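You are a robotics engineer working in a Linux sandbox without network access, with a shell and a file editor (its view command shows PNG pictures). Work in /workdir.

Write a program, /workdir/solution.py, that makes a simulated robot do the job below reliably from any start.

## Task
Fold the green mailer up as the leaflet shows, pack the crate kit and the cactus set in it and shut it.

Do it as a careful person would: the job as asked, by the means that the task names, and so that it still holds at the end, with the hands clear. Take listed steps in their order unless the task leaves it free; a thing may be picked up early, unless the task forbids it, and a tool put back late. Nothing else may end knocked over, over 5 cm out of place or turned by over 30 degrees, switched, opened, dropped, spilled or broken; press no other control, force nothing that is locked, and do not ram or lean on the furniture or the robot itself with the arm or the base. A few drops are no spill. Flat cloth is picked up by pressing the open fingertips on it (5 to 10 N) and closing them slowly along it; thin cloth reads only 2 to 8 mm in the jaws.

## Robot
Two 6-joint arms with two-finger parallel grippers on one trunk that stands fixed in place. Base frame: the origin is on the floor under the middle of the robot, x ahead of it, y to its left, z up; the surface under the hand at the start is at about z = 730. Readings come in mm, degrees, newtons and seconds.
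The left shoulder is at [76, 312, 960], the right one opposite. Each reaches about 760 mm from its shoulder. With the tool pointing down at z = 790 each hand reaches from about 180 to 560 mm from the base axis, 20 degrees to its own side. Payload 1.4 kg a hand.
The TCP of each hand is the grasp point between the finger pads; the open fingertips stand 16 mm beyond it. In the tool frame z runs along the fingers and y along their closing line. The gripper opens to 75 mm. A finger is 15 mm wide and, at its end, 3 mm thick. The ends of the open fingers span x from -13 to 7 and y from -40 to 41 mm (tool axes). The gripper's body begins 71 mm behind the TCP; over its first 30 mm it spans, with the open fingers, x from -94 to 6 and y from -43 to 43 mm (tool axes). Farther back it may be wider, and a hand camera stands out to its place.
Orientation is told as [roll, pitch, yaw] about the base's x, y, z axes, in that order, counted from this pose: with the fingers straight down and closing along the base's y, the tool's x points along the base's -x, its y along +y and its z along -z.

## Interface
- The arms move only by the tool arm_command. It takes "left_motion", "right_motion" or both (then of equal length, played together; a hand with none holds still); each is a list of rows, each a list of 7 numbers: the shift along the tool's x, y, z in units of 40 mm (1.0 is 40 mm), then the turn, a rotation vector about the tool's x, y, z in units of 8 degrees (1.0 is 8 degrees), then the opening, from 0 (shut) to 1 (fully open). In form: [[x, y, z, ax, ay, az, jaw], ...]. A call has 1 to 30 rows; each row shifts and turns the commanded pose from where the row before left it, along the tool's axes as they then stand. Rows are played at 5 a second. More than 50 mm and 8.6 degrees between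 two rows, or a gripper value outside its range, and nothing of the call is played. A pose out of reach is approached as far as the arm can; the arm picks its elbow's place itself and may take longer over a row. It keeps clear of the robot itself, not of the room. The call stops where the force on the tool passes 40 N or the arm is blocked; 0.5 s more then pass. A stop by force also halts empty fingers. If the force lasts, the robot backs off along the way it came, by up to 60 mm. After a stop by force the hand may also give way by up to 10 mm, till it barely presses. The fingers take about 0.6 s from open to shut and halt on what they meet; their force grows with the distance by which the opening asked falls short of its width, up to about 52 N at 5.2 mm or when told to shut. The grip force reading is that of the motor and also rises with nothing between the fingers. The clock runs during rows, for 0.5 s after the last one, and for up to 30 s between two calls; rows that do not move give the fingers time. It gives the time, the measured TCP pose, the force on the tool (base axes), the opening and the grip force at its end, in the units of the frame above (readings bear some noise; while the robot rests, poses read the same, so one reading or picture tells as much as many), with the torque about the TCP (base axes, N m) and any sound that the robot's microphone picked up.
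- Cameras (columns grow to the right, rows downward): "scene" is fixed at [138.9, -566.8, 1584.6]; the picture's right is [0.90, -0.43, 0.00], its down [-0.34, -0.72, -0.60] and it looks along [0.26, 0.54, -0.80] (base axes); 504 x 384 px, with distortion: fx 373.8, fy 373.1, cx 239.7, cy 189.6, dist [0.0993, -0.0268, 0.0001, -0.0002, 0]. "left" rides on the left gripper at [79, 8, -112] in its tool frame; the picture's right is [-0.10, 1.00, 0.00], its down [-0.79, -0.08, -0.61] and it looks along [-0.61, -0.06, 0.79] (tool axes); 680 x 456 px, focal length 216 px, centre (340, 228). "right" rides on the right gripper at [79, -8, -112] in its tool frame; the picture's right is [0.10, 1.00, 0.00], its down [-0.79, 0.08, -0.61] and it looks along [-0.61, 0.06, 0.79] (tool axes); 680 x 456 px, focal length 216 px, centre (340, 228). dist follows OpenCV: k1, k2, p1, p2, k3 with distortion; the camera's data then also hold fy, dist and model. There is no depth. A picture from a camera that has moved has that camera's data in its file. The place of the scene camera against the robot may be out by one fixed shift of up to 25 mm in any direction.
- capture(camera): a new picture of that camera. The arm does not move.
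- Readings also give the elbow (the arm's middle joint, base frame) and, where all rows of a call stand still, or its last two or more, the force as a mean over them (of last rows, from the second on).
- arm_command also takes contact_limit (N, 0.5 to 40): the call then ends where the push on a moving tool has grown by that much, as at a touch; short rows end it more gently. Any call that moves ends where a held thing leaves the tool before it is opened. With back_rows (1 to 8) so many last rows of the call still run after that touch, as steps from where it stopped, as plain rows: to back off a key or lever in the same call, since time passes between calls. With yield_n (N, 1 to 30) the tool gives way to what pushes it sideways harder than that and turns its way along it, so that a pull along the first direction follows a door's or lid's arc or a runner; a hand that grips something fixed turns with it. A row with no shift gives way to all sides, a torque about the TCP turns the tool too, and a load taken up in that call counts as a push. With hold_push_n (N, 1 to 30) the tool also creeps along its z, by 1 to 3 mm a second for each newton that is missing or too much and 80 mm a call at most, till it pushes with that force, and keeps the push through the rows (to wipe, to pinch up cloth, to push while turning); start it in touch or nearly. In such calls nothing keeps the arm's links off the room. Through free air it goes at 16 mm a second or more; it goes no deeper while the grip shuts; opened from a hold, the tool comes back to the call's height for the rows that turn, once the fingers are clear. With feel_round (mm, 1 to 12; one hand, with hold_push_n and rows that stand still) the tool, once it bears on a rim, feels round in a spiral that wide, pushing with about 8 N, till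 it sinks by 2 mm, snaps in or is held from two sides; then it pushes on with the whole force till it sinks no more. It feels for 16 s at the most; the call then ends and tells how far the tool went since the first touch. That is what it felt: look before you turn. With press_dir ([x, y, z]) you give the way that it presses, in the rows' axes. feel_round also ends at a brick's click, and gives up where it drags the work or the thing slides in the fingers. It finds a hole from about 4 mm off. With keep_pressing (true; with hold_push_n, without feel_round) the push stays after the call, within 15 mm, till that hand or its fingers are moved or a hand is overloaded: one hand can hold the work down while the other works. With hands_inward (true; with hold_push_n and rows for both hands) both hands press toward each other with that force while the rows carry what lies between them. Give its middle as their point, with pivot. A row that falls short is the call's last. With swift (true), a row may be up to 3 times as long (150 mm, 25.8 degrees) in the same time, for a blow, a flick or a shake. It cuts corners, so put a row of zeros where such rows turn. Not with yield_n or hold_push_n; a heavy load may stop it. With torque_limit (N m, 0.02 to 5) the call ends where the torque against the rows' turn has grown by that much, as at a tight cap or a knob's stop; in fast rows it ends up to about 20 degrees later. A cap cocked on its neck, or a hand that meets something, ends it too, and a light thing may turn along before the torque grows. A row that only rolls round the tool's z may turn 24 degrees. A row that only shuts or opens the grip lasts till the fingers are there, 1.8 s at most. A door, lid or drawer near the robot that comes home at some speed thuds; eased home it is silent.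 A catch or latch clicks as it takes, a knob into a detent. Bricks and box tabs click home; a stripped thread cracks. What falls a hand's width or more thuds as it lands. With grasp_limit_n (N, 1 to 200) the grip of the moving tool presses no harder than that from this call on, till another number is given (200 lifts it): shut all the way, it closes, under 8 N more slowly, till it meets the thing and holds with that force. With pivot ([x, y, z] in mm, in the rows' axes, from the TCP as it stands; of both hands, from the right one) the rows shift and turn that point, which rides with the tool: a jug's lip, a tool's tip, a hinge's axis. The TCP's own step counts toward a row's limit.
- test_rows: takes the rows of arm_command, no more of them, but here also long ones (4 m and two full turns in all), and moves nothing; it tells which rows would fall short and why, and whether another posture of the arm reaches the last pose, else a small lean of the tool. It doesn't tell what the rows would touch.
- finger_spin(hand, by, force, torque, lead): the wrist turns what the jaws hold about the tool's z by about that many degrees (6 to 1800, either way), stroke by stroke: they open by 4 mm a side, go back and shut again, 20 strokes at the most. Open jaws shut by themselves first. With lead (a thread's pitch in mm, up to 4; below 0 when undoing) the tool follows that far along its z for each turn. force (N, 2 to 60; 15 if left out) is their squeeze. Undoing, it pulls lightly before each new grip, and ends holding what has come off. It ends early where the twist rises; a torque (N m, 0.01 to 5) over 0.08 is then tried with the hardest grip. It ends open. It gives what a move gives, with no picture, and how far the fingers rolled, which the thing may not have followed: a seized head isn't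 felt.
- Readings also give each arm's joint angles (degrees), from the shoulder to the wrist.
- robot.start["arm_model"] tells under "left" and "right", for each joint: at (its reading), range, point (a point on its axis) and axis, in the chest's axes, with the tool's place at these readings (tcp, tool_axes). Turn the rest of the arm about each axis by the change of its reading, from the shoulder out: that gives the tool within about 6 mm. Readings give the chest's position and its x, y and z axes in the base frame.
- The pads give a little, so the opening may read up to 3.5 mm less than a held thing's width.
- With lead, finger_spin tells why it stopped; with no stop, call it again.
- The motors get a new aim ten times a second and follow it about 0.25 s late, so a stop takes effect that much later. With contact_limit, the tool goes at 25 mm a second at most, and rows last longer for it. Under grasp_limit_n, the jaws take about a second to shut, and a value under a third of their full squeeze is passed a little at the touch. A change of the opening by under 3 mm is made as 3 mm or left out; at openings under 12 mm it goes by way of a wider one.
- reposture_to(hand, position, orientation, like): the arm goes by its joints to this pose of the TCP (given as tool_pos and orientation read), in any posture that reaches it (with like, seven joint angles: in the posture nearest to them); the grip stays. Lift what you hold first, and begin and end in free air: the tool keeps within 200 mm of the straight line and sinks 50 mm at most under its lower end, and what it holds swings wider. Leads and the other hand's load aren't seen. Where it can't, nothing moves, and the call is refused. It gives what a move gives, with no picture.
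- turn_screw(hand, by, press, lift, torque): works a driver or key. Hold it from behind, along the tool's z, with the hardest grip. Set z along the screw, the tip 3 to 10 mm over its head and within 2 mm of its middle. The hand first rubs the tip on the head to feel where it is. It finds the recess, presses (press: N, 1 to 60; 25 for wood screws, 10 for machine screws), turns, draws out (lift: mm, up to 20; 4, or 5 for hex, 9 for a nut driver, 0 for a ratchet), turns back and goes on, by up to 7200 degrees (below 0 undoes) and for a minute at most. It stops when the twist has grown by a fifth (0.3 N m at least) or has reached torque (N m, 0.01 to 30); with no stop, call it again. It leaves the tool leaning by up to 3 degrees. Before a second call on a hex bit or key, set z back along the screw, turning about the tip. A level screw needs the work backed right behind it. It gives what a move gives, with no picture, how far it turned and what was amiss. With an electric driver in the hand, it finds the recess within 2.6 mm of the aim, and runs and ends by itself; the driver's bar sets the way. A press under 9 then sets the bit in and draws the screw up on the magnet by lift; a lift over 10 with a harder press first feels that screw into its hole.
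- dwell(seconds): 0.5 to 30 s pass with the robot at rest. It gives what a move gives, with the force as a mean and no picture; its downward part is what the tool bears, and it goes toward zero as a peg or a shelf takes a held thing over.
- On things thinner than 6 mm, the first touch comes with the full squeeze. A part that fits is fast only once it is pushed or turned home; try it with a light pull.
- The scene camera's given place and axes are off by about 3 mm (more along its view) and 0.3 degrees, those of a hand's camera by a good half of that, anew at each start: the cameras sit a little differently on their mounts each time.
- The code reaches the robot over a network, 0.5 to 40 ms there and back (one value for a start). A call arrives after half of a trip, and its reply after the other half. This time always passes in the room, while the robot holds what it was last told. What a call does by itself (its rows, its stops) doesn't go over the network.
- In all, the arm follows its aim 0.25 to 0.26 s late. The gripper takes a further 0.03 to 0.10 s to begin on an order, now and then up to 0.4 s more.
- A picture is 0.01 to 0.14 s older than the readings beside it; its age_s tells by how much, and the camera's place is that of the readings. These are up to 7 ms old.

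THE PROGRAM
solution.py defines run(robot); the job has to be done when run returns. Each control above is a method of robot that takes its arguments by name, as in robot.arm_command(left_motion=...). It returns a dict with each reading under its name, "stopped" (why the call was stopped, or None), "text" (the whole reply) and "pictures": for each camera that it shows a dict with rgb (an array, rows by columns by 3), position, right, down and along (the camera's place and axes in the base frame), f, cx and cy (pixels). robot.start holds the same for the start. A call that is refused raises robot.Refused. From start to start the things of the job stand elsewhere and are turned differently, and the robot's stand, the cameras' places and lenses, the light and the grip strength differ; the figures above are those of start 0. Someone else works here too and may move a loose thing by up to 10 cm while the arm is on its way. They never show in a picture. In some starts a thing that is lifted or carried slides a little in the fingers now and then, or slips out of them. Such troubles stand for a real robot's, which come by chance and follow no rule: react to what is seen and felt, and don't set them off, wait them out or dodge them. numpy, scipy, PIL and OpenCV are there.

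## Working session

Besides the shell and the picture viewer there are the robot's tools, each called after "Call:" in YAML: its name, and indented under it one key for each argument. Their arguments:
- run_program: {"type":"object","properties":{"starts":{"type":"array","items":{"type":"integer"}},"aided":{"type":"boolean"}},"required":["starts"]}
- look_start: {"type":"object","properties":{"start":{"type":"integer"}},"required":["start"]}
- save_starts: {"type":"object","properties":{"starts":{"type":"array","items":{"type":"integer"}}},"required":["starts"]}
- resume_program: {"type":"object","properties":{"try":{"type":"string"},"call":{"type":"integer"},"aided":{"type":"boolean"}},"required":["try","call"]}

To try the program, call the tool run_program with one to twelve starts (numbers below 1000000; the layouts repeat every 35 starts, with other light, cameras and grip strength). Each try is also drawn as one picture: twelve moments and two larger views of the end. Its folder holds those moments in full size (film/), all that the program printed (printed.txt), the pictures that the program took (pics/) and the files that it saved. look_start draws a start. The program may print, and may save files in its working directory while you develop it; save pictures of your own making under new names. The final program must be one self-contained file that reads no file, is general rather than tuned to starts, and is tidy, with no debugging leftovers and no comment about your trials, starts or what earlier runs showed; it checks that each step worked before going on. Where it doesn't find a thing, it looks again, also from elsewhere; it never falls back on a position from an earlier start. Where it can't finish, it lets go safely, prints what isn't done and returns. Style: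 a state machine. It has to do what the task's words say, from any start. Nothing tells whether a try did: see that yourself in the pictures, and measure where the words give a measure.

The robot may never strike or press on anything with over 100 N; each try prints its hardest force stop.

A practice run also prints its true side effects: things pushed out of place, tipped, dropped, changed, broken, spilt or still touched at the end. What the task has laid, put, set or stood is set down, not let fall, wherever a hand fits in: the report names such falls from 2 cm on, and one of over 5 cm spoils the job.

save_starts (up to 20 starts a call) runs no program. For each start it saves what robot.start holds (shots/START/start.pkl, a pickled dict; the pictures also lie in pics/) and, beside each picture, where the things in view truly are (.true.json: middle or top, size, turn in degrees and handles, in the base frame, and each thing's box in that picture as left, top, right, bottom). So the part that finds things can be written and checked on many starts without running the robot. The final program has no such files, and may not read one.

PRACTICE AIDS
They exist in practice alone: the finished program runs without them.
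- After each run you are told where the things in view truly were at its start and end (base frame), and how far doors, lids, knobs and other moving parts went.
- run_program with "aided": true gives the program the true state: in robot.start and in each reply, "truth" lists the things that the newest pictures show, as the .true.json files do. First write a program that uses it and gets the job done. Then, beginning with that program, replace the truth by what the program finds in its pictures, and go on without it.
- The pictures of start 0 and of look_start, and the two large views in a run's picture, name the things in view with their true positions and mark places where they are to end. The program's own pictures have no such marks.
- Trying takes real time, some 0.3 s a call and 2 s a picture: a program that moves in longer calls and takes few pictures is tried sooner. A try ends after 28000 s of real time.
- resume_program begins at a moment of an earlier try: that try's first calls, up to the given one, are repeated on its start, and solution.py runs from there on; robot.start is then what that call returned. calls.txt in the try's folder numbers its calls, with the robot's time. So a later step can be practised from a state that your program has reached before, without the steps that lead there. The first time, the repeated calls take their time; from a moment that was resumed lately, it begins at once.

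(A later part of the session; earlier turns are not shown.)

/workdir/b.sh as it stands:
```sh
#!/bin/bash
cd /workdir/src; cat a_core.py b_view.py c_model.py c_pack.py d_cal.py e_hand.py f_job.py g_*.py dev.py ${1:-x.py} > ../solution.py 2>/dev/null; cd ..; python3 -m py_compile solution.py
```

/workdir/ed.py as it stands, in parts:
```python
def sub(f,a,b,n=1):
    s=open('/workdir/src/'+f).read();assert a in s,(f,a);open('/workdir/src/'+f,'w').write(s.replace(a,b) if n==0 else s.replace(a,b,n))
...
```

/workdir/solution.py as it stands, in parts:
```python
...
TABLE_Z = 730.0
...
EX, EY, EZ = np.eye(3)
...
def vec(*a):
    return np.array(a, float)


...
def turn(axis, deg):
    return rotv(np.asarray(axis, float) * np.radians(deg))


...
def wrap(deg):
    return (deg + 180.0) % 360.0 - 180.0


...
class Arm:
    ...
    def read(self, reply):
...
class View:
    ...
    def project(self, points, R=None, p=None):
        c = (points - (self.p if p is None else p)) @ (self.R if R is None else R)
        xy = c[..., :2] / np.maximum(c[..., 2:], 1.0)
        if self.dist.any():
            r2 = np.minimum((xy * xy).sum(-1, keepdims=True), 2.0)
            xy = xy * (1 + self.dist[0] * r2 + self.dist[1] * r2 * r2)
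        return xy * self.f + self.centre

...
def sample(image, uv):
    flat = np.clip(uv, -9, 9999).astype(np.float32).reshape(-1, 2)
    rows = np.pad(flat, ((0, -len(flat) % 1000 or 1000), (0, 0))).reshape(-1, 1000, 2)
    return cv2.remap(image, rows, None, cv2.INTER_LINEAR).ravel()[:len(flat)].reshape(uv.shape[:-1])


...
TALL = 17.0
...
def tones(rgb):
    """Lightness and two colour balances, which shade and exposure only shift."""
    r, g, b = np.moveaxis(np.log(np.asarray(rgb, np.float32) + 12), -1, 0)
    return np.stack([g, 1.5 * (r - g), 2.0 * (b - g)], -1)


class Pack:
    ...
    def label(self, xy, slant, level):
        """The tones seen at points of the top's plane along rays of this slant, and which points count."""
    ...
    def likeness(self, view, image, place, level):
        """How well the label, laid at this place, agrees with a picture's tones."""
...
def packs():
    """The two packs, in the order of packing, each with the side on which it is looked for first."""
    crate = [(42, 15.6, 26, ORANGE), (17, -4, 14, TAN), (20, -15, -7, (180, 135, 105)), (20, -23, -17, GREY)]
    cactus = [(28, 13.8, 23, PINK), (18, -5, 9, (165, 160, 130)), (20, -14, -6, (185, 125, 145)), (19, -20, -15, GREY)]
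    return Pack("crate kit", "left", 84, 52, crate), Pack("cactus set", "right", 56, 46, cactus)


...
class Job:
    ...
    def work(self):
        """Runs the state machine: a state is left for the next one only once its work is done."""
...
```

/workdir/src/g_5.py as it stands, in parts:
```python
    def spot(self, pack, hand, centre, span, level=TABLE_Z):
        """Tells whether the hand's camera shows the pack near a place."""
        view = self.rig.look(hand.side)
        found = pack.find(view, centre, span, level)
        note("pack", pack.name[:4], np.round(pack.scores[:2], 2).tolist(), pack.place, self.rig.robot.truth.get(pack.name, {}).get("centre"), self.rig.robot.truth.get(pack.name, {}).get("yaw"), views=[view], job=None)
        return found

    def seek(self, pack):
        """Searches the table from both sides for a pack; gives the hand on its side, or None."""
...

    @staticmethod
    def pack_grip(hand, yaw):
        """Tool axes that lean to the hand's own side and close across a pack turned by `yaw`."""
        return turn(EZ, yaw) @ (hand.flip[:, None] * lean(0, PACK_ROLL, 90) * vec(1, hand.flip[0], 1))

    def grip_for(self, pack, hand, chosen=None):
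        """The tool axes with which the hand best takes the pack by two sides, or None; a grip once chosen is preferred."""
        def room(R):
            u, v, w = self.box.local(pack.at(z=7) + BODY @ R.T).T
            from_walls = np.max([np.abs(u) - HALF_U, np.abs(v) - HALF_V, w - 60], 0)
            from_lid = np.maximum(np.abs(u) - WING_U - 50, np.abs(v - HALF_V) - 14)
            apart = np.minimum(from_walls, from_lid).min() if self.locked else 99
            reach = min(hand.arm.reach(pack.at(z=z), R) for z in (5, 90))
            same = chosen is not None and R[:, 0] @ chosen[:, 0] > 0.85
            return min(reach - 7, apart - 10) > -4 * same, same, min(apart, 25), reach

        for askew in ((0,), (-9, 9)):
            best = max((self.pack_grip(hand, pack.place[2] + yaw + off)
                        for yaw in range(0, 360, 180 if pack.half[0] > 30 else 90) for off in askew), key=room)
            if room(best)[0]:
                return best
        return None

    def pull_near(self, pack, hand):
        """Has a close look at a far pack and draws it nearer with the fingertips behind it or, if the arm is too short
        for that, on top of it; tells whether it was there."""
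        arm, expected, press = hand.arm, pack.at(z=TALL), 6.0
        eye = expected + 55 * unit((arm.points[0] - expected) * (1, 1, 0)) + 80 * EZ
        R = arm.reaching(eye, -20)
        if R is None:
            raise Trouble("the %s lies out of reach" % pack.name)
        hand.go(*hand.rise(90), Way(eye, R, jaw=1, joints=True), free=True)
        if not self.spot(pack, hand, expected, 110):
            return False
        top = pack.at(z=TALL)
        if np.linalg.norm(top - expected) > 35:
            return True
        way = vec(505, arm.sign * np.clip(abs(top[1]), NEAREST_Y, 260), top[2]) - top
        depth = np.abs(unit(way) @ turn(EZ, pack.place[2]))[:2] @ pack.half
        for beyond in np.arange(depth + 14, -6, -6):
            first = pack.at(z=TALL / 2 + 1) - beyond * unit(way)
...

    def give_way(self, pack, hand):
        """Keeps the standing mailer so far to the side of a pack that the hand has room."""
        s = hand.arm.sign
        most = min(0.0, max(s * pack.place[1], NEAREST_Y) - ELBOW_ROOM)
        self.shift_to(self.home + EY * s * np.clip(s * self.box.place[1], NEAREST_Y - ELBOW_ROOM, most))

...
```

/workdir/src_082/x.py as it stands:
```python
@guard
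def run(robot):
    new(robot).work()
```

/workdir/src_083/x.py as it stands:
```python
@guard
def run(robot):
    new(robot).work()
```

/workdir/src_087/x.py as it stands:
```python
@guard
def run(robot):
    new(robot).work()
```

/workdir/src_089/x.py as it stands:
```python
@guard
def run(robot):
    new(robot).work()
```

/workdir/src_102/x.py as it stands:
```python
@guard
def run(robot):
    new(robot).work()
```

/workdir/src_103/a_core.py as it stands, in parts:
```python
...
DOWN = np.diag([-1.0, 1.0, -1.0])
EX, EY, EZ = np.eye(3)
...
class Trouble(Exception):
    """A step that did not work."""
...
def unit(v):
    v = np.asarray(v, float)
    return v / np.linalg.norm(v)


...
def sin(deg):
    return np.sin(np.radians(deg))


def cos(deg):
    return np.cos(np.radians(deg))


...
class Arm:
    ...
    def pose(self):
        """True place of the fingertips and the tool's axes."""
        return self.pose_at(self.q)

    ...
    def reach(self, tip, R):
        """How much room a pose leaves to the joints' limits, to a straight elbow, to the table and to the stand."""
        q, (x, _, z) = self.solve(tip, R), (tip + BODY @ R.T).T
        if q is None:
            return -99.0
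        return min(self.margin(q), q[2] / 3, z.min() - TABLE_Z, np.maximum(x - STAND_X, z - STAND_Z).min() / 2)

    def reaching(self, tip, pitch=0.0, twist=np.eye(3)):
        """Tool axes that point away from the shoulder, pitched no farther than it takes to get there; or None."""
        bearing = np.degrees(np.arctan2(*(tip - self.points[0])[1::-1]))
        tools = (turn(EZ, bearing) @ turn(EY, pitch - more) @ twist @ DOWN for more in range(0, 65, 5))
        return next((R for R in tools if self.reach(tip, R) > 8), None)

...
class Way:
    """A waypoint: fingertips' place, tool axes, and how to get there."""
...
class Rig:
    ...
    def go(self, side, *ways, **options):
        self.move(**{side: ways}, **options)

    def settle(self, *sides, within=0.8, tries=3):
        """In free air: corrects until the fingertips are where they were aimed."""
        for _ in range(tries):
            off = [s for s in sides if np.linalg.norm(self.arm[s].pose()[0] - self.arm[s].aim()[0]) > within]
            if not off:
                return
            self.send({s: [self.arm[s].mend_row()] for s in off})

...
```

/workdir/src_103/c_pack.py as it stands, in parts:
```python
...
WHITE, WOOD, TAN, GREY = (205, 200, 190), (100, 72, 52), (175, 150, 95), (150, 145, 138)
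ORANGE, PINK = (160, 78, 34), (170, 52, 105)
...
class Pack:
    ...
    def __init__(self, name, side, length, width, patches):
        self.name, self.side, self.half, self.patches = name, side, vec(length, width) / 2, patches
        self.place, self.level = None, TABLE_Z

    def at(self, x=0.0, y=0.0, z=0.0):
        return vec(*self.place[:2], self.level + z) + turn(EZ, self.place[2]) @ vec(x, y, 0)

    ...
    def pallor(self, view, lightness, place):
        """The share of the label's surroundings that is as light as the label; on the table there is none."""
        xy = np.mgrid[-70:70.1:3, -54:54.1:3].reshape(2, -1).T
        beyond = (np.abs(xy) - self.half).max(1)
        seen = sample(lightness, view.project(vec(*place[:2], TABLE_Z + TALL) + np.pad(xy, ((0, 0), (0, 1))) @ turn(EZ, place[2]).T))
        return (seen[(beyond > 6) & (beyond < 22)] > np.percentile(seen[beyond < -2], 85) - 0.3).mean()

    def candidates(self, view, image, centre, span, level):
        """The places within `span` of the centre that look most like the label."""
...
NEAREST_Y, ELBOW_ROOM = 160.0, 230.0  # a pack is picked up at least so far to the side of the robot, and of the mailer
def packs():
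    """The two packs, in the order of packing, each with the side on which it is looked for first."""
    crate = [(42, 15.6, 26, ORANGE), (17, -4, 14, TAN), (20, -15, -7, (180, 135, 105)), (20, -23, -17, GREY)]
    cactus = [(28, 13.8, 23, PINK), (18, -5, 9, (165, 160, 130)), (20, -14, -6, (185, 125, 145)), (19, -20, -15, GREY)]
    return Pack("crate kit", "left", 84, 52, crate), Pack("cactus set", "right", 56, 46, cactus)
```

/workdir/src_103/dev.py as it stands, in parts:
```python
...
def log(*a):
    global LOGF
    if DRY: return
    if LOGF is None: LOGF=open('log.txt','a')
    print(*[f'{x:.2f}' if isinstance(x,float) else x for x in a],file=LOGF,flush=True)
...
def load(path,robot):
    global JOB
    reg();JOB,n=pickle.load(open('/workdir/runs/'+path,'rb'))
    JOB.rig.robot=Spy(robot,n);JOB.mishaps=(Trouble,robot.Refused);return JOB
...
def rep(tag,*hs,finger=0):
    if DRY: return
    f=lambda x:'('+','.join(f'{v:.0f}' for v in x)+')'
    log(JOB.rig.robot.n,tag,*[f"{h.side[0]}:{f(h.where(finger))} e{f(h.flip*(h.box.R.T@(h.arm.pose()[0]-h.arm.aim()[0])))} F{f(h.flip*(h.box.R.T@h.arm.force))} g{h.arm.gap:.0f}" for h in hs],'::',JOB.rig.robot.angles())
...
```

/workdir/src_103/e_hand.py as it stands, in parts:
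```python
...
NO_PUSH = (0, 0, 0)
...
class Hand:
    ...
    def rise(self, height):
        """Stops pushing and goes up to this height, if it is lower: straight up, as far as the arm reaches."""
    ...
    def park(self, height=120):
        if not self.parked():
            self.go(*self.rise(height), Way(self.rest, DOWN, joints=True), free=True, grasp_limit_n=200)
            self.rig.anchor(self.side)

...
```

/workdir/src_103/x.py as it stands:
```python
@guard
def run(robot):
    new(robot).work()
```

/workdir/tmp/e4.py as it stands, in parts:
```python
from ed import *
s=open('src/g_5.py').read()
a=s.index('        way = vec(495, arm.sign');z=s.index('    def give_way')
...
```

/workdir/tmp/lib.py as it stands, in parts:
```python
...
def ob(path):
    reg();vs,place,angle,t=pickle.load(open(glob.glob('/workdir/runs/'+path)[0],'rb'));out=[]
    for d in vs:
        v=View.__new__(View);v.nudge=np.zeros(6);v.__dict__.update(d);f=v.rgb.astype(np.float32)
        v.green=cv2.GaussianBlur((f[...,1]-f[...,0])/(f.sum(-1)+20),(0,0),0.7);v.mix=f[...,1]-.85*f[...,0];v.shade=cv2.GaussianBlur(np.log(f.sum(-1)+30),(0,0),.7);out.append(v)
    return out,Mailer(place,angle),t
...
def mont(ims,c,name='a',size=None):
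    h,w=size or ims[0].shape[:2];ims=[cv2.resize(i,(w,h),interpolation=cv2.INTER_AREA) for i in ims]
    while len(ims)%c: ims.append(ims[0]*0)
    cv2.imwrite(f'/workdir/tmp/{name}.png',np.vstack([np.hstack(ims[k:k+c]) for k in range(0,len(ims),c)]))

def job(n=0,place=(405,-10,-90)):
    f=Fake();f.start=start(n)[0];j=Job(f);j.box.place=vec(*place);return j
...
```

```bash
cd /workdir && cat tmp/lib.py; cat tmp/pk.py | head -40; nproc
```

```text
import sys,types,glob
exec(open('/workdir/solution.py').read().split('@guard')[0])
exec(open('/workdir/src/dry_dev.py').read())
class Fake:
    start={};Refused=Exception
def start(n):
    st=pickle.load(open(f'/workdir/shots/{n}/start.pkl','rb'));arms={s:Arm(st,s) for s in HANDS};tr={}
    for f in glob.glob(f'/workdir/shots/{n}/**/*.true.json',recursive=True):
        d=json.load(open(f));d=d['things'] if isinstance(d,dict) else d
        tr.update({t['name']:t for t in d})
    return st,arms,{k:View(k,p,arms) for k,p in st['pictures'].items()},tr
def ob(path):
    reg();vs,place,angle,t=pickle.load(open(glob.glob('/workdir/runs/'+path)[0],'rb'));out=[]
    for d in vs:
        v=View.__new__(View);v.nudge=np.zeros(6);v.__dict__.update(d);f=v.rgb.astype(np.float32)
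        v.green=cv2.GaussianBlur((f[...,1]-f[...,0])/(f.sum(-1)+20),(0,0),0.7);v.mix=f[...,1]-.85*f[...,0];v.shade=cv2.GaussianBlur(np.log(f.sum(-1)+30),(0,0),.7);out.append(v)
    return out,Mailer(place,angle),t
def draw(v,m=None,reach=3,sc=1):
    im=(255*(v.rgb[...,::-1]/255.)**.7).astype(np.uint8);im[v.free<.5,0]=160
    im=cv2.resize(im,None,fx=sc,fy=sc)
    if m is not None:
        o,P,off,n=m.matches(v,reach)
        for p,e in zip(v.project(P),off): cv2.circle(im,tuple(int(round(x)) for x in (p+.5)*sc-.5),1,(0,255,255) if abs(e)<1.5 else (0,0,255),-1)
    return im if v.name=='scene' else im[::-1,::-1].copy()
def mont(ims,c,name='a',size=None):
    h,w=size or ims[0].shape[:2];ims=[cv2.resize(i,(w,h),interpolation=cv2.INTER_AREA) for i in ims]
    while len(ims)%c: ims.append(ims[0]*0)
    cv2.imwrite(f'/workdir/tmp/{name}.png',np.vstack([np.hstack(ims[k:k+c]) for k in range(0,len(ims),c)]))

def job(n=0,place=(405,-10,-90)):
    f=Fake();f.start=start(n)[0];j=Job(f);j.box.place=vec(*place);return j
def rch(h,spot,R):
    w=h.to(vec(*spot),R);return round(h.arm.reach(w.tip,w.R))
exec(open('/workdir/tmp/lib.py').read())
import re,multiprocessing as mp
cases=[]
for d in sorted(glob.glob('/workdir/runs/08[1234]_*')):
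    seen=set()
    for l in open(d+'/log.txt'):
        m=re.match(r'(\d+) pack (\w+) \[([\d.]*)[^\]]*\] (None|\[[^\]]*\]) \[([^\]]*)\] ([-\d.]+)',l)
        if not m: continue
        tr=[float(x) for x in m[5].split(',')];key=(m[2],round(float(m[3] or 0)*25),round(tr[0]/10),round(tr[1]/10))
        if key in seen or tr[2]>738.5 or abs(tr[1])<60: continue
        seen.add(key);cases.append((os.path.basename(d),int(m[1]),m[2],float(m[3] or 0),tr,float(m[6])))
def one(c):
    cv2.setNumThreads(1)
    d,n,name,s,tr,yaw=c
    v=ob(f'{d}/ob_{n:03d}.pkl')[0][0];p=packs()[name=='cact']
    p.find(v,vec(560,170*np.sign(tr[1])),240);F=p.fits
    near=lambda x:np.hypot(*(x[:2]-tr[:2]))<50
    t=max([s for s,x in F if near(x)]+[0]);f=max([(s,x.round().tolist()) for s,x in F if not near(x)]+[(0,0)],key=lambda a:a[0])
    return d[:3]+'_'+d[9:],n,name,s,float(round(t,2)),float(round(f[0],2)),f[1]
with mp.Pool(8) as P: R=P.map(one,cases)
print(len(R),'false:',np.percentile([r[5] for r in R],[50,90,99,100]).round(2).tolist())
print('low true:',[r[:5] for r in R if .4<max(r[3],r[4]) and min(r[3],r[4])<.7])
print('high false:',[r for r in R if r[5]>.5])
2
```

```bash
cd /workdir && ./b.sh x.py && cat > tmp/flip.py <<'EOF'
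exec(open('/workdir/tmp/lib.py').read())
import re,multiprocessing as mp
cases=[]
for d in sorted(glob.glob('/workdir/runs/08[23]_*')+glob.glob('/workdir/runs/10[45]_*')):
    seen=set()
    for l in open(d+'/log.txt'):
        m=re.match(r'(\d+) pack (\w+) \[([\d.]*)[^\]]*\] \[([^\]]*)\] \[([^\]]*)\] ([-\d.]+)',l)
        if not m or m[2]!='crat' or float(m[3] or 0)<.7: continue
        tr=[float(x) for x in m[5].split(',')];est=[float(x) for x in m[4].split()];key=(round(float(m[3] or 0)*15),round(tr[0]/10),round(tr[1]/10))
        if key in seen or tr[2]>738.5 or abs(tr[1])<60 or np.hypot(est[0]-tr[0],est[1]-tr[1])>60: continue
        seen.add(key);cases.append((os.path.basename(d),int(m[1]),est,tr,float(m[6])))
def one(c):
    cv2.setNumThreads(1)
    d,n,est,tr,yaw=c
    v=ob(f'{d}/ob_{n:03d}.pkl')[0][0];p=packs()[0]
    image=[cv2.GaussianBlur(np.ascontiguousarray(c),(0,0),0.6) for c in np.moveaxis(tones(v.rgb),-1,0)]
    def refine(first): return minimize(lambda place:-p.likeness(v,image,place,TABLE_Z),first,method="Nelder-Mead",options={"initial_simplex":first+4*np.eye(4,3,-1),"xatol":.2,"fatol":.002})
    a=refine(vec(*est));b=refine(a.x+turn(EZ,a.x[2])@vec(0,-9,180))
    was=abs(wrap(a.x[2]-yaw))>90
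    if was: a,b=b,a
    out=[]
    for fit in (a,b):
        xy=np.mgrid[-49:49.1:1.5,-33:33.1:1.5].reshape(2,-1).T
        middle,R=vec(*fit.x[:2],TABLE_Z+TALL),turn(EZ,fit.x[2]);ray=(middle-v.p)@R
        drawn,near=p.label(xy,ray[:2]/-ray[2],TABLE_Z)
        uv=v.project(middle+np.pad(xy[near],((0,0),(0,1)))@R.T);w=sample(v.free,uv)[:,None]+1e-6
        A,B=(x-(x*w).sum(0)/w.sum() for x in (drawn[near],np.stack([sample(c,uv) for c in image],-1)))
        out.append([(A*B*w).sum(0),(A*A*w).sum(0),(B*B*w).sum(0)])
    return d,n,was,np.array(out),np.hypot(*(a.x-b.x)[:2]),a.x,b.x
with mp.Pool(2) as P: R=P.map(one,cases)
pickle.dump(R,open('/workdir/tmp/flip.pkl','wb'))
print(len(R),'flipped as logged',sum(r[2] for r in R),'shift',np.percentile([r[4] for r in R],[10,50,90]).round())
for W in ([1,1,1],[.3,1,1],[.1,1,1],[0,1,1],[0,1,0],[0,0,1],[.1,1,.3]):
    W=np.array(W);s=np.array([[(o[0]@W)/np.sqrt((o[1]@W)*(o[2]@W)) for o in r[3]] for r in R]);m=s[:,0]-s[:,1]
    print(W,'wrong',(m<0).sum(),'margin',np.percentile(m,[0,2,10,50]).round(2),'score',np.percentile(s[:,0],[0,10,50]).round(2))
EOF
time python3 tmp/flip.py; cp clean_103.py solution.py
```

```text
129 flipped as logged 25 shift [10. 11. 12.]
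[1 1 1] wrong 23 margin [-0.1 -0.  -0.   0.1] score [0.7 0.8 0.8]
[0.3 1.  1. ] wrong 27 margin [-0.1 -0.1 -0.   0.1] score [0.6 0.8 0.8]
[0.1 1.  1. ] wrong 26 margin [-0.1 -0.1 -0.   0.1] score [0.6 0.7 0.8]
[0 1 1] wrong 26 margin [-0.2 -0.1 -0.   0.2] score [0.6 0.8 0.8]
[0 1 0] wrong 28 margin [-0.1 -0.1 -0.1  0.1] score [0.6 0.8 0.9]
[0 0 1] wrong 24 margin [-0.2 -0.1 -0.   0.2] score [0.6 0.7 0.8]
[0.1 1.  0.3] wrong 27 margin [-0.1 -0.1 -0.   0.1] score [0.6 0.8 0.8]
real	0m5.778s
user	0m10.026s
sys	0m0.518s
```

```bash
cd /workdir && ./b.sh x.py && cat > tmp/flip2.py <<'EOF'
exec(open('/workdir/tmp/lib.py').read())
R=pickle.load(open('/workdir/tmp/flip.pkl','rb'))
m=[(r[3][0][0].sum()/np.sqrt(r[3][0][1].sum()*r[3][0][2].sum())-r[3][1][0].sum()/np.sqrt(r[3][1][1].sum()*r[3][1][2].sum())) for r in R]
o=np.argsort(m);ims=[]
p=packs()[0]
for k in list(o[[0,4,10,18]])+list(o[[60,120]]):
    d,n,was,_,_,a,b=R[k];v=ob(f'{d}/ob_{n:03d}.pkl')[0][0];print(d,n,round(m[k],2),a.round(),b.round())
    g=np.moveaxis(np.mgrid[-48:48:.4,-56:56:.4],0,-1)[...,::-1];middle,Rr=vec(*a[:2],TABLE_Z+TALL),turn(EZ,a[2])
    uv=v.project(middle+np.pad(g,((0,0),(0,0),(0,1)))@Rr.T).astype(np.float32)
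    ims.append(cv2.remap(v.rgb[...,::-1].copy(),uv[...,0],uv[...,1],cv2.INTER_LINEAR))
    ray=(middle-v.p)@Rr;t,near=p.label(g,ray[:2]/-ray[2],TABLE_Z)
    G=t[...,0];rgb=np.exp(np.stack([G+t[...,2]/2,G,G+t[...,1]/1.5],-1))-12
    ims.append((rgb*near[...,None]).astype(np.uint8))
mont(ims,4)
EOF
python3 tmp/flip2.py; cp clean_103.py solution.py
```

```text
082_start154 79 -0.08 [676. 184. 284.] [665. 182. 103.]
104_start360 61 -0.03 [624. 168. 263.] [614. 171.  82.]
083_start207 46 -0.02 [607. 243. 305.] [598. 237. 125.]
104_start325 61 -0.01 [624. 168. 261.] [613. 170.  81.]
105_start324 98 0.1 [566. 156. 193.] [564. 166. 374.]
105_start319 61 0.16 [645. 156. 128.] [655. 164. 309.]
```

View /workdir/tmp/a.png

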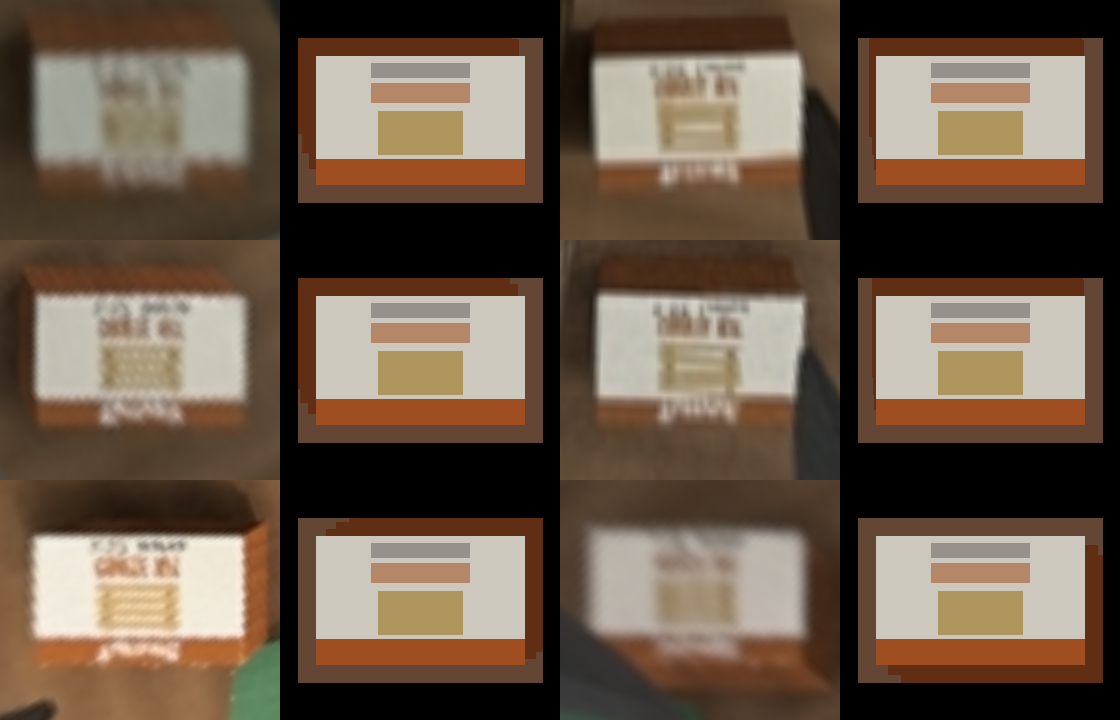

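```bash
cd /workdir && ./b.sh x.py && cat > tmp/flip3.py <<'EOF'
exec(open('/workdir/tmp/lib.py').read())
import re,multiprocessing as mp
cases=[]
for d in sorted(glob.glob('/workdir/runs/08[23]_*')+glob.glob('/workdir/runs/10[45]_*')):
    seen=set()
    for l in open(d+'/log.txt'):
        m=re.match(r'(\d+) pack (\w+) \[([\d.]*)[^\]]*\] \[([^\]]*)\] \[([^\]]*)\] ([-\d.]+)',l)
        if not m or float(m[3] or 0)<.7: continue
        tr=[float(x) for x in m[5].split(',')];est=[float(x) for x in m[4].split()];key=(m[2],round(float(m[3] or 0)*15),round(tr[0]/10),round(tr[1]/10))
        if key in seen or tr[2]>738.5 or abs(tr[1])<60 or np.hypot(est[0]-tr[0],est[1]-tr[1])>60: continue
        seen.add(key);cases.append((os.path.basename(d),int(m[1]),est,tr,float(m[6]),m[2]))
V={'crat':[None,(17,15.6,25,(185,135,110)),(17,15.6,24,(195,160,140)),(17,15.6,25,(175,115,85))],'cact':[None,(14,13.8,22,(190,125,150)),(14,13.8,21,(195,150,160)),(14,13.8,22,(180,95,130))]}
def one(c):
    cv2.setNumThreads(1)
    d,n,est,tr,yaw,name=c
    v=ob(f'{d}/ob_{n:03d}.pkl')[0][0];out=[]
    image=[cv2.GaussianBlur(np.ascontiguousarray(c),(0,0),0.6) for c in np.moveaxis(tones(v.rgb),-1,0)]
    for extra in V[name]:
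        p=packs()[name=='cact']
        if extra: p.patches.append(extra)
        def refine(first): return minimize(lambda place:-p.likeness(v,image,place,TABLE_Z),first,method="Nelder-Mead",options={"initial_simplex":first+4*np.eye(4,3,-1),"xatol":.2,"fatol":.002})
        a=refine(vec(*est));b=refine(a.x+turn(EZ,a.x[2])@vec(0,-9,180))
        if abs(wrap(a.x[2]-yaw))>90: a,b=b,a
        out.append((-a.fun,-b.fun))
    return name,out
with mp.Pool(2) as P: R=P.map(one,cases)
np.set_printoptions(precision=3)
for name in V:
    S=np.array([r[1] for r in R if r[0]==name]);print(name,len(S))
    for k,e in enumerate(V[name]):
        m=S[:,k,0]-S[:,k,1];print(e,'wrong',(m<0).sum(),'margin',np.percentile(m,[0,2,10,50]).round(3).tolist(),'score',np.percentile(S[:,k,0],[0,10,50]).round(3).tolist())
EOF
time python3 tmp/flip3.py; cp clean_103.py solution.py
```

```text
crat 129
None wrong 23 margin [-0.084, -0.033, -0.016, 0.1] score [0.699, 0.775, 0.818]
(17, 15.6, 25, (185, 135, 110)) wrong 1 margin [-0.002, 0.064, 0.09, 0.176] score [0.744, 0.832, 0.868]
(17, 15.6, 24, (195, 160, 140)) wrong 1 margin [-0.006, 0.063, 0.088, 0.181] score [0.745, 0.828, 0.864]
(17, 15.6, 25, (175, 115, 85)) wrong 1 margin [-0.021, 0.042, 0.066, 0.16] score [0.747, 0.829, 0.865]
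cact 133
None wrong 0 margin [0.055, 0.06, 0.201, 0.31] score [0.699, 0.771, 0.837]
(14, 13.8, 22, (190, 125, 150)) wrong 0 margin [0.117, 0.119, 0.24, 0.296] score [0.668, 0.775, 0.839]
(14, 13.8, 21, (195, 150, 160)) wrong 0 margin [0.104, 0.106, 0.229, 0.295] score [0.664, 0.77, 0.835]
(14, 13.8, 22, (180, 95, 130)) wrong 0 margin [0.102, 0.104, 0.246, 0.305] score [0.686, 0.783, 0.848]
real	0m31.624s
user	1m1.516s
sys	0m0.765s
```

```bash
cd /workdir && cat > tmp/e1.py <<'EOF'
from ed import *
sub('c_pack.py','''    crate = [(42, 15.6, 26, ORANGE), (17, -4, 14, TAN), (20, -15, -7, (180, 135, 105)), (20, -23, -17, GREY)]
    cactus = [(28, 13.8, 23, PINK), (18, -5, 9, (165, 160, 130)), (20, -14, -6, (185, 125, 145)), (19, -20, -15, GREY)]
''','''    crate = [(42, 15.6, 26, ORANGE), (17, 15.6, 25, (185, 135, 110)), (17, -4, 14, TAN),
             (20, -15, -7, (180, 135, 105)), (20, -23, -17, GREY)]
    cactus = [(28, 13.8, 23, PINK), (14, 13.8, 22, (180, 95, 130)), (18, -5, 9, (165, 160, 130)),
              (20, -14, -6, (185, 125, 145)), (19, -20, -15, GREY)]
''')
EOF
PYTHONPATH=. python3 tmp/e1.py; ./b.sh x.py; cat > tmp/r1.py <<'EOF'
exec(open('/workdir/tmp/lib.py').read())
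import os
print(sorted(int(x) for x in os.listdir('/workdir/shots'))[:5])
j=job(0);arm=j.rig.arm['right'];print(arm.points[0])
for z in (10,20):
  for pitch in range(10,60,5):
    best=0
    for r in range(540,720,3):
        tip=vec(arm.points[0][0]+r*cos(18),arm.points[0][1]+r*sin(18),TABLE_Z+z)
        R=turn(EZ,18)@turn(EY,-pitch)@DOWN
        if arm.reach(tip,R)>8: best=r
    print(z,pitch,best,end=' | ')
  print()
EOF
python3 tmp/r1.py; grep -n "def reach" -A8 src/a_core.py | head -12
cat > tmp/pk2.py <<'EOF'
exec(open('/workdir/tmp/lib.py').read())
import re,multiprocessing as mp
cases=[]
for d in sorted(glob.glob('/workdir/runs/08[23]_*')+glob.glob('/workdir/runs/10[45]_*')):
    seen=set()
    for l in open(d+'/log.txt'):
        m=re.match(r'(\d+) pack (\w+) \[([\d.]*)[^\]]*\] (None|\[[^\]]*\]) \[([^\]]*)\] ([-\d.]+)',l)
        if not m: continue
        tr=[float(x) for x in m[5].split(',')];key=(m[2],round(float(m[3] or 0)*8),round(tr[0]/60),round(tr[1]/60))
        if key in seen or tr[2]>738.5 or abs(tr[1])<60: continue
        seen.add(key);cases.append((os.path.basename(d),int(m[1]),m[2],float(m[3] or 0),tr,float(m[6])))
cases=cases[::2]
def one(c):
    cv2.setNumThreads(1)
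    d,n,name,s,tr,yaw=c
    v=ob(f'{d}/ob_{n:03d}.pkl')[0][0];out=[]
    image=[cv2.GaussianBlur(np.ascontiguousarray(c),(0,0),0.6) for c in np.moveaxis(tones(v.rgb),-1,0)]
    for old in (1,0):
        p=packs()[name=='cact']
        if old: del p.patches[1]
        def refine(first): return minimize(lambda place:-p.likeness(v,image,place,TABLE_Z),first,method="Nelder-Mead",options={"initial_simplex":first+4*np.eye(4,3,-1),"xatol":.2,"fatol":.002})
        fits=[refine(f) for f in p.candidates(v,image,vec(560,170*np.sign(tr[1])),240,TABLE_Z)]
        fits+=[refine(fit.x+turn(EZ,fit.x[2])@vec(0,-9,180)) for fit in fits if -fit.fun>.5]
        F=[(-f.fun-.5*p.pallor(v,image[0],f.x),f.x) for f in fits]
        near=lambda x:np.hypot(*(x[:2]-tr[:2]))<55
        out+=[max([s for s,x in F if near(x)]+[0]),max([s for s,x in F if not near(x)]+[0])]
    return out
with mp.Pool(2) as P: R=np.array(P.map(one,cases))
print(len(R))
for k,n in ((0,'old'),(2,'new')): print(n,'found',(R[:,k]>.7).sum(),'false',np.percentile(R[:,k+1],[50,90,99,100]).round(2).tolist())
print([(c[0],c[1],c[2],r.round(2).tolist()) for c,r in zip(cases,R) if r[0]>.7>r[2] or r[3]>.6])
EOF
time python3 tmp/pk2.py; cp clean_103.py solution.py
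```

```text
[0, 1, 2, 3, 4]
[  60.2 -300.   919. ]
10 10 0 | 10 15 555 | 10 20 576 | 10 25 600 | 10 30 621 | 10 35 642 | 10 40 663 | 10 45 681 | 10 50 0 | 10 55 0 | 
20 10 0 | 20 15 555 | 20 20 576 | 20 25 600 | 20 30 621 | 20 35 642 | 20 40 663 | 20 45 684 | 20 50 699 | 20 55 0 | 
216:    def reach(self, tip, R):
217-        """How much room a pose leaves to the joints' limits, to a straight elbow, to the table and to the stand."""
218-        q, (x, _, z) = self.solve(tip, R), (tip + BODY @ R.T).T
219-        if q is None:
220-            return -99.0
221-        return min(self.margin(q), q[2] / 3, z.min() - TABLE_Z, np.maximum(x - STAND_X, z - STAND_Z).min() / 2)
222-
223:    def reaching(self, tip, pitch=0.0, twist=np.eye(3)):
224-        """Tool axes that point away from the shoulder, pitched no farther than it takes to get there; or None."""
225-        bearing = np.degrees(np.arctan2(*(tip - self.points[0])[1::-1]))
226-        tools = (turn(EZ, bearing) @ turn(EY, pitch - more) @ twist @ DOWN for more in range(0, 65, 5))
227-        return next((R for R in tools if self.reach(tip, R) > 8), None)
125
old found 111 false [0.42, 0.59, 0.63, 0.73]
new found 112 false [0.44, 0.56, 0.58, 0.66]
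[('082_start153', 46, 'crat', [0.77, 0.73, 0.81, 0.66])]
real	1m14.479s
user	2m27.140s
sys	0m0.379s
```

```bash
cd /workdir && cat > tmp/e1.py <<'EOF'
import re
s=open('src/g_5.py').read()
a=s.index('    def pull_near(');b=s.index('    def give_way(')
new='''    @staticmethod
    def hold_on(pack, arm):
        """Place, tool axes and stroke with which the fingertips draw a far pack nearer: from behind it or,
        where the arm is too short or that has just failed, on its top."""
        middle = pack.at()
        way = vec(505, arm.sign * np.clip(abs(middle[1]), NEAREST_Y, 260), middle[2]) - middle
        depth = np.abs(unit(way) @ turn(EZ, pack.place[2]))[:2] @ pack.half
        failed = sum(np.linalg.norm(middle - place) < 20 for place in pack.pulled_from)
        homeward = unit(way) @ unit((arm.points[0] - middle) * (1, 1, 0)) > 0.8
        behind = [(depth + 14, TALL / 2, 45, 95), (depth + 8, TALL / 2, 45, 95)] if homeward and failed % 2 == 0 else []
        # on top, fingers that lie flat slide off, and near the front edge they would tip the pack up
        on_top = [(12, TALL, 40, 55), (4, TALL, 40, 45), (-4, TALL, 40, 30), (12, TALL, 50, 55), (0, TALL, 50, 35)]
        for beyond, height, flattest, longest in behind + on_top:
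            first = pack.at(z=height + 1) - beyond * unit(way)
            R = arm.reaching(first, -25)
            if R is not None and -R[2, 2] > cos(flattest + 1):
                return first, R, unit(way) * min(np.linalg.norm(way) + 10, longest)
        raise Trouble("the %s lies out of reach" % pack.name)

    def pull_near(self, pack, hand):
        """Has a close look at a far pack and draws it nearer; tells whether it was there."""
        arm, expected, press = hand.arm, pack.at(), 6.0
        eye = pack.at(z=TALL + 80) + 55 * unit((arm.points[0] - expected) * (1, 1, 0))
        R = arm.reaching(eye, -20)
        if R is None:
            raise Trouble("the %s lies out of reach" % pack.name)
        hand.go(*hand.rise(90), Way(eye, R, jaw=1, joints=True), free=True)
        if not self.spot(pack, hand, expected, 110):
            return False
        for aimed_twice in (False, True):
            if np.linalg.norm(pack.at() - expected) > 35:
                return True
            (first, R, stroke), expected = self.hold_on(pack, arm), pack.at()
            hand.go(Way(vec(*first[:2], TABLE_Z + 48), R, jaw=0.35, speed=15), free=True)
            self.rig.settle(hand.side, within=1.5, tries=2)
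            if aimed_twice or not self.spot(pack, hand, expected, 110):
                break
        pack.pulled_from.append(expected)
        hand.go(Way(first, speed=5), Way(push=-press * EZ, rows=3))
        rep("hold %.0f %.0f pitch %.0f" % (first[2] - TABLE_Z, np.linalg.norm(stroke), np.degrees(np.arccos(-R[2, 2]))), hand)
        hand.go(Way(first + stroke, push=press * (0.3 * unit(stroke) - EZ), speed=8), Way(rows=2))
        rep("pulled", hand)
        here = np.r_[arm.pose()[0][:2], first[2]]
        hand.go(Way(here, push=NO_PUSH, rows=3), Way(here + 20 * EZ, speed=5), Way(here + 80 * EZ, speed=15), free=True)
        pack.place[:2] += 0.9 * (here - first)[:2]
        return True

'''
open('src/g_5.py','w').write(s[:a]+new+s[b:])
from ed import *
sub('c_pack.py','self.place, self.level = None, TABLE_Z','self.place, self.level, self.pulled_from = None, TABLE_Z, []')
EOF
PYTHONPATH=. python3 tmp/e1.py; cat > src/x8.py <<'EOF'
@guard
def run(robot):
    j=new(robot);j.work(0,3)
    for pack in j.packs:
        hand=j.seek(pack)
        for k in range(6):
            if pack.place[0]<560: break
            if not j.pull_near(pack,hand): log('LOST');hand=j.seek(pack);continue
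            eye=pack.at(z=TALL)+55*unit((hand.arm.points[0]-pack.at())*(1,1,0))+80*EZ
            hand.go(*hand.rise(90),Way(eye,hand.arm.reaching(eye,-20),jaw=1,joints=True),free=True)
            if not j.spot(pack,hand,pack.at(),110): log('LOST2');hand=j.seek(pack)
        log('grip',j.grip_for(pack,hand) is not None);hand.park()
EOF
./b.sh x8.py; grep -n "pack.place\b.*=\|\.place = " src/g_*.py src/f_job.py | head
```

```text
src/g_1.py:33:        self.box.place = self.box.place + shift * 0.75
src/g_1.py:45:        box.place = ends[number].place
src/g_2.py:50:            box.place = place
src/g_2.py:103:        box.place = self.home.copy()
src/g_5.py:6:        note("pack", pack.name[:4], np.round(pack.scores[:2], 2).tolist(), pack.place, self.rig.robot.truth.get(pack.name, {}).get("centre"), self.rig.robot.truth.get(pack.name, {}).get("yaw"), views=[view], job=None)
src/g_5.py:90:        pack.place[:2] += 0.9 * (here - first)[:2]
src/g_5.py:147:            self.set_down, pack.place[:2] = None, spots[0][:2]
src/g_7.py:20:        self.box.place = goal.copy()
src/f_job.py:69:                self.box.place = seen.place
src/f_job.py:90:            self.box.place = calibrate(self.rig.arm, shots, touches, self.box.place, rough)
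```

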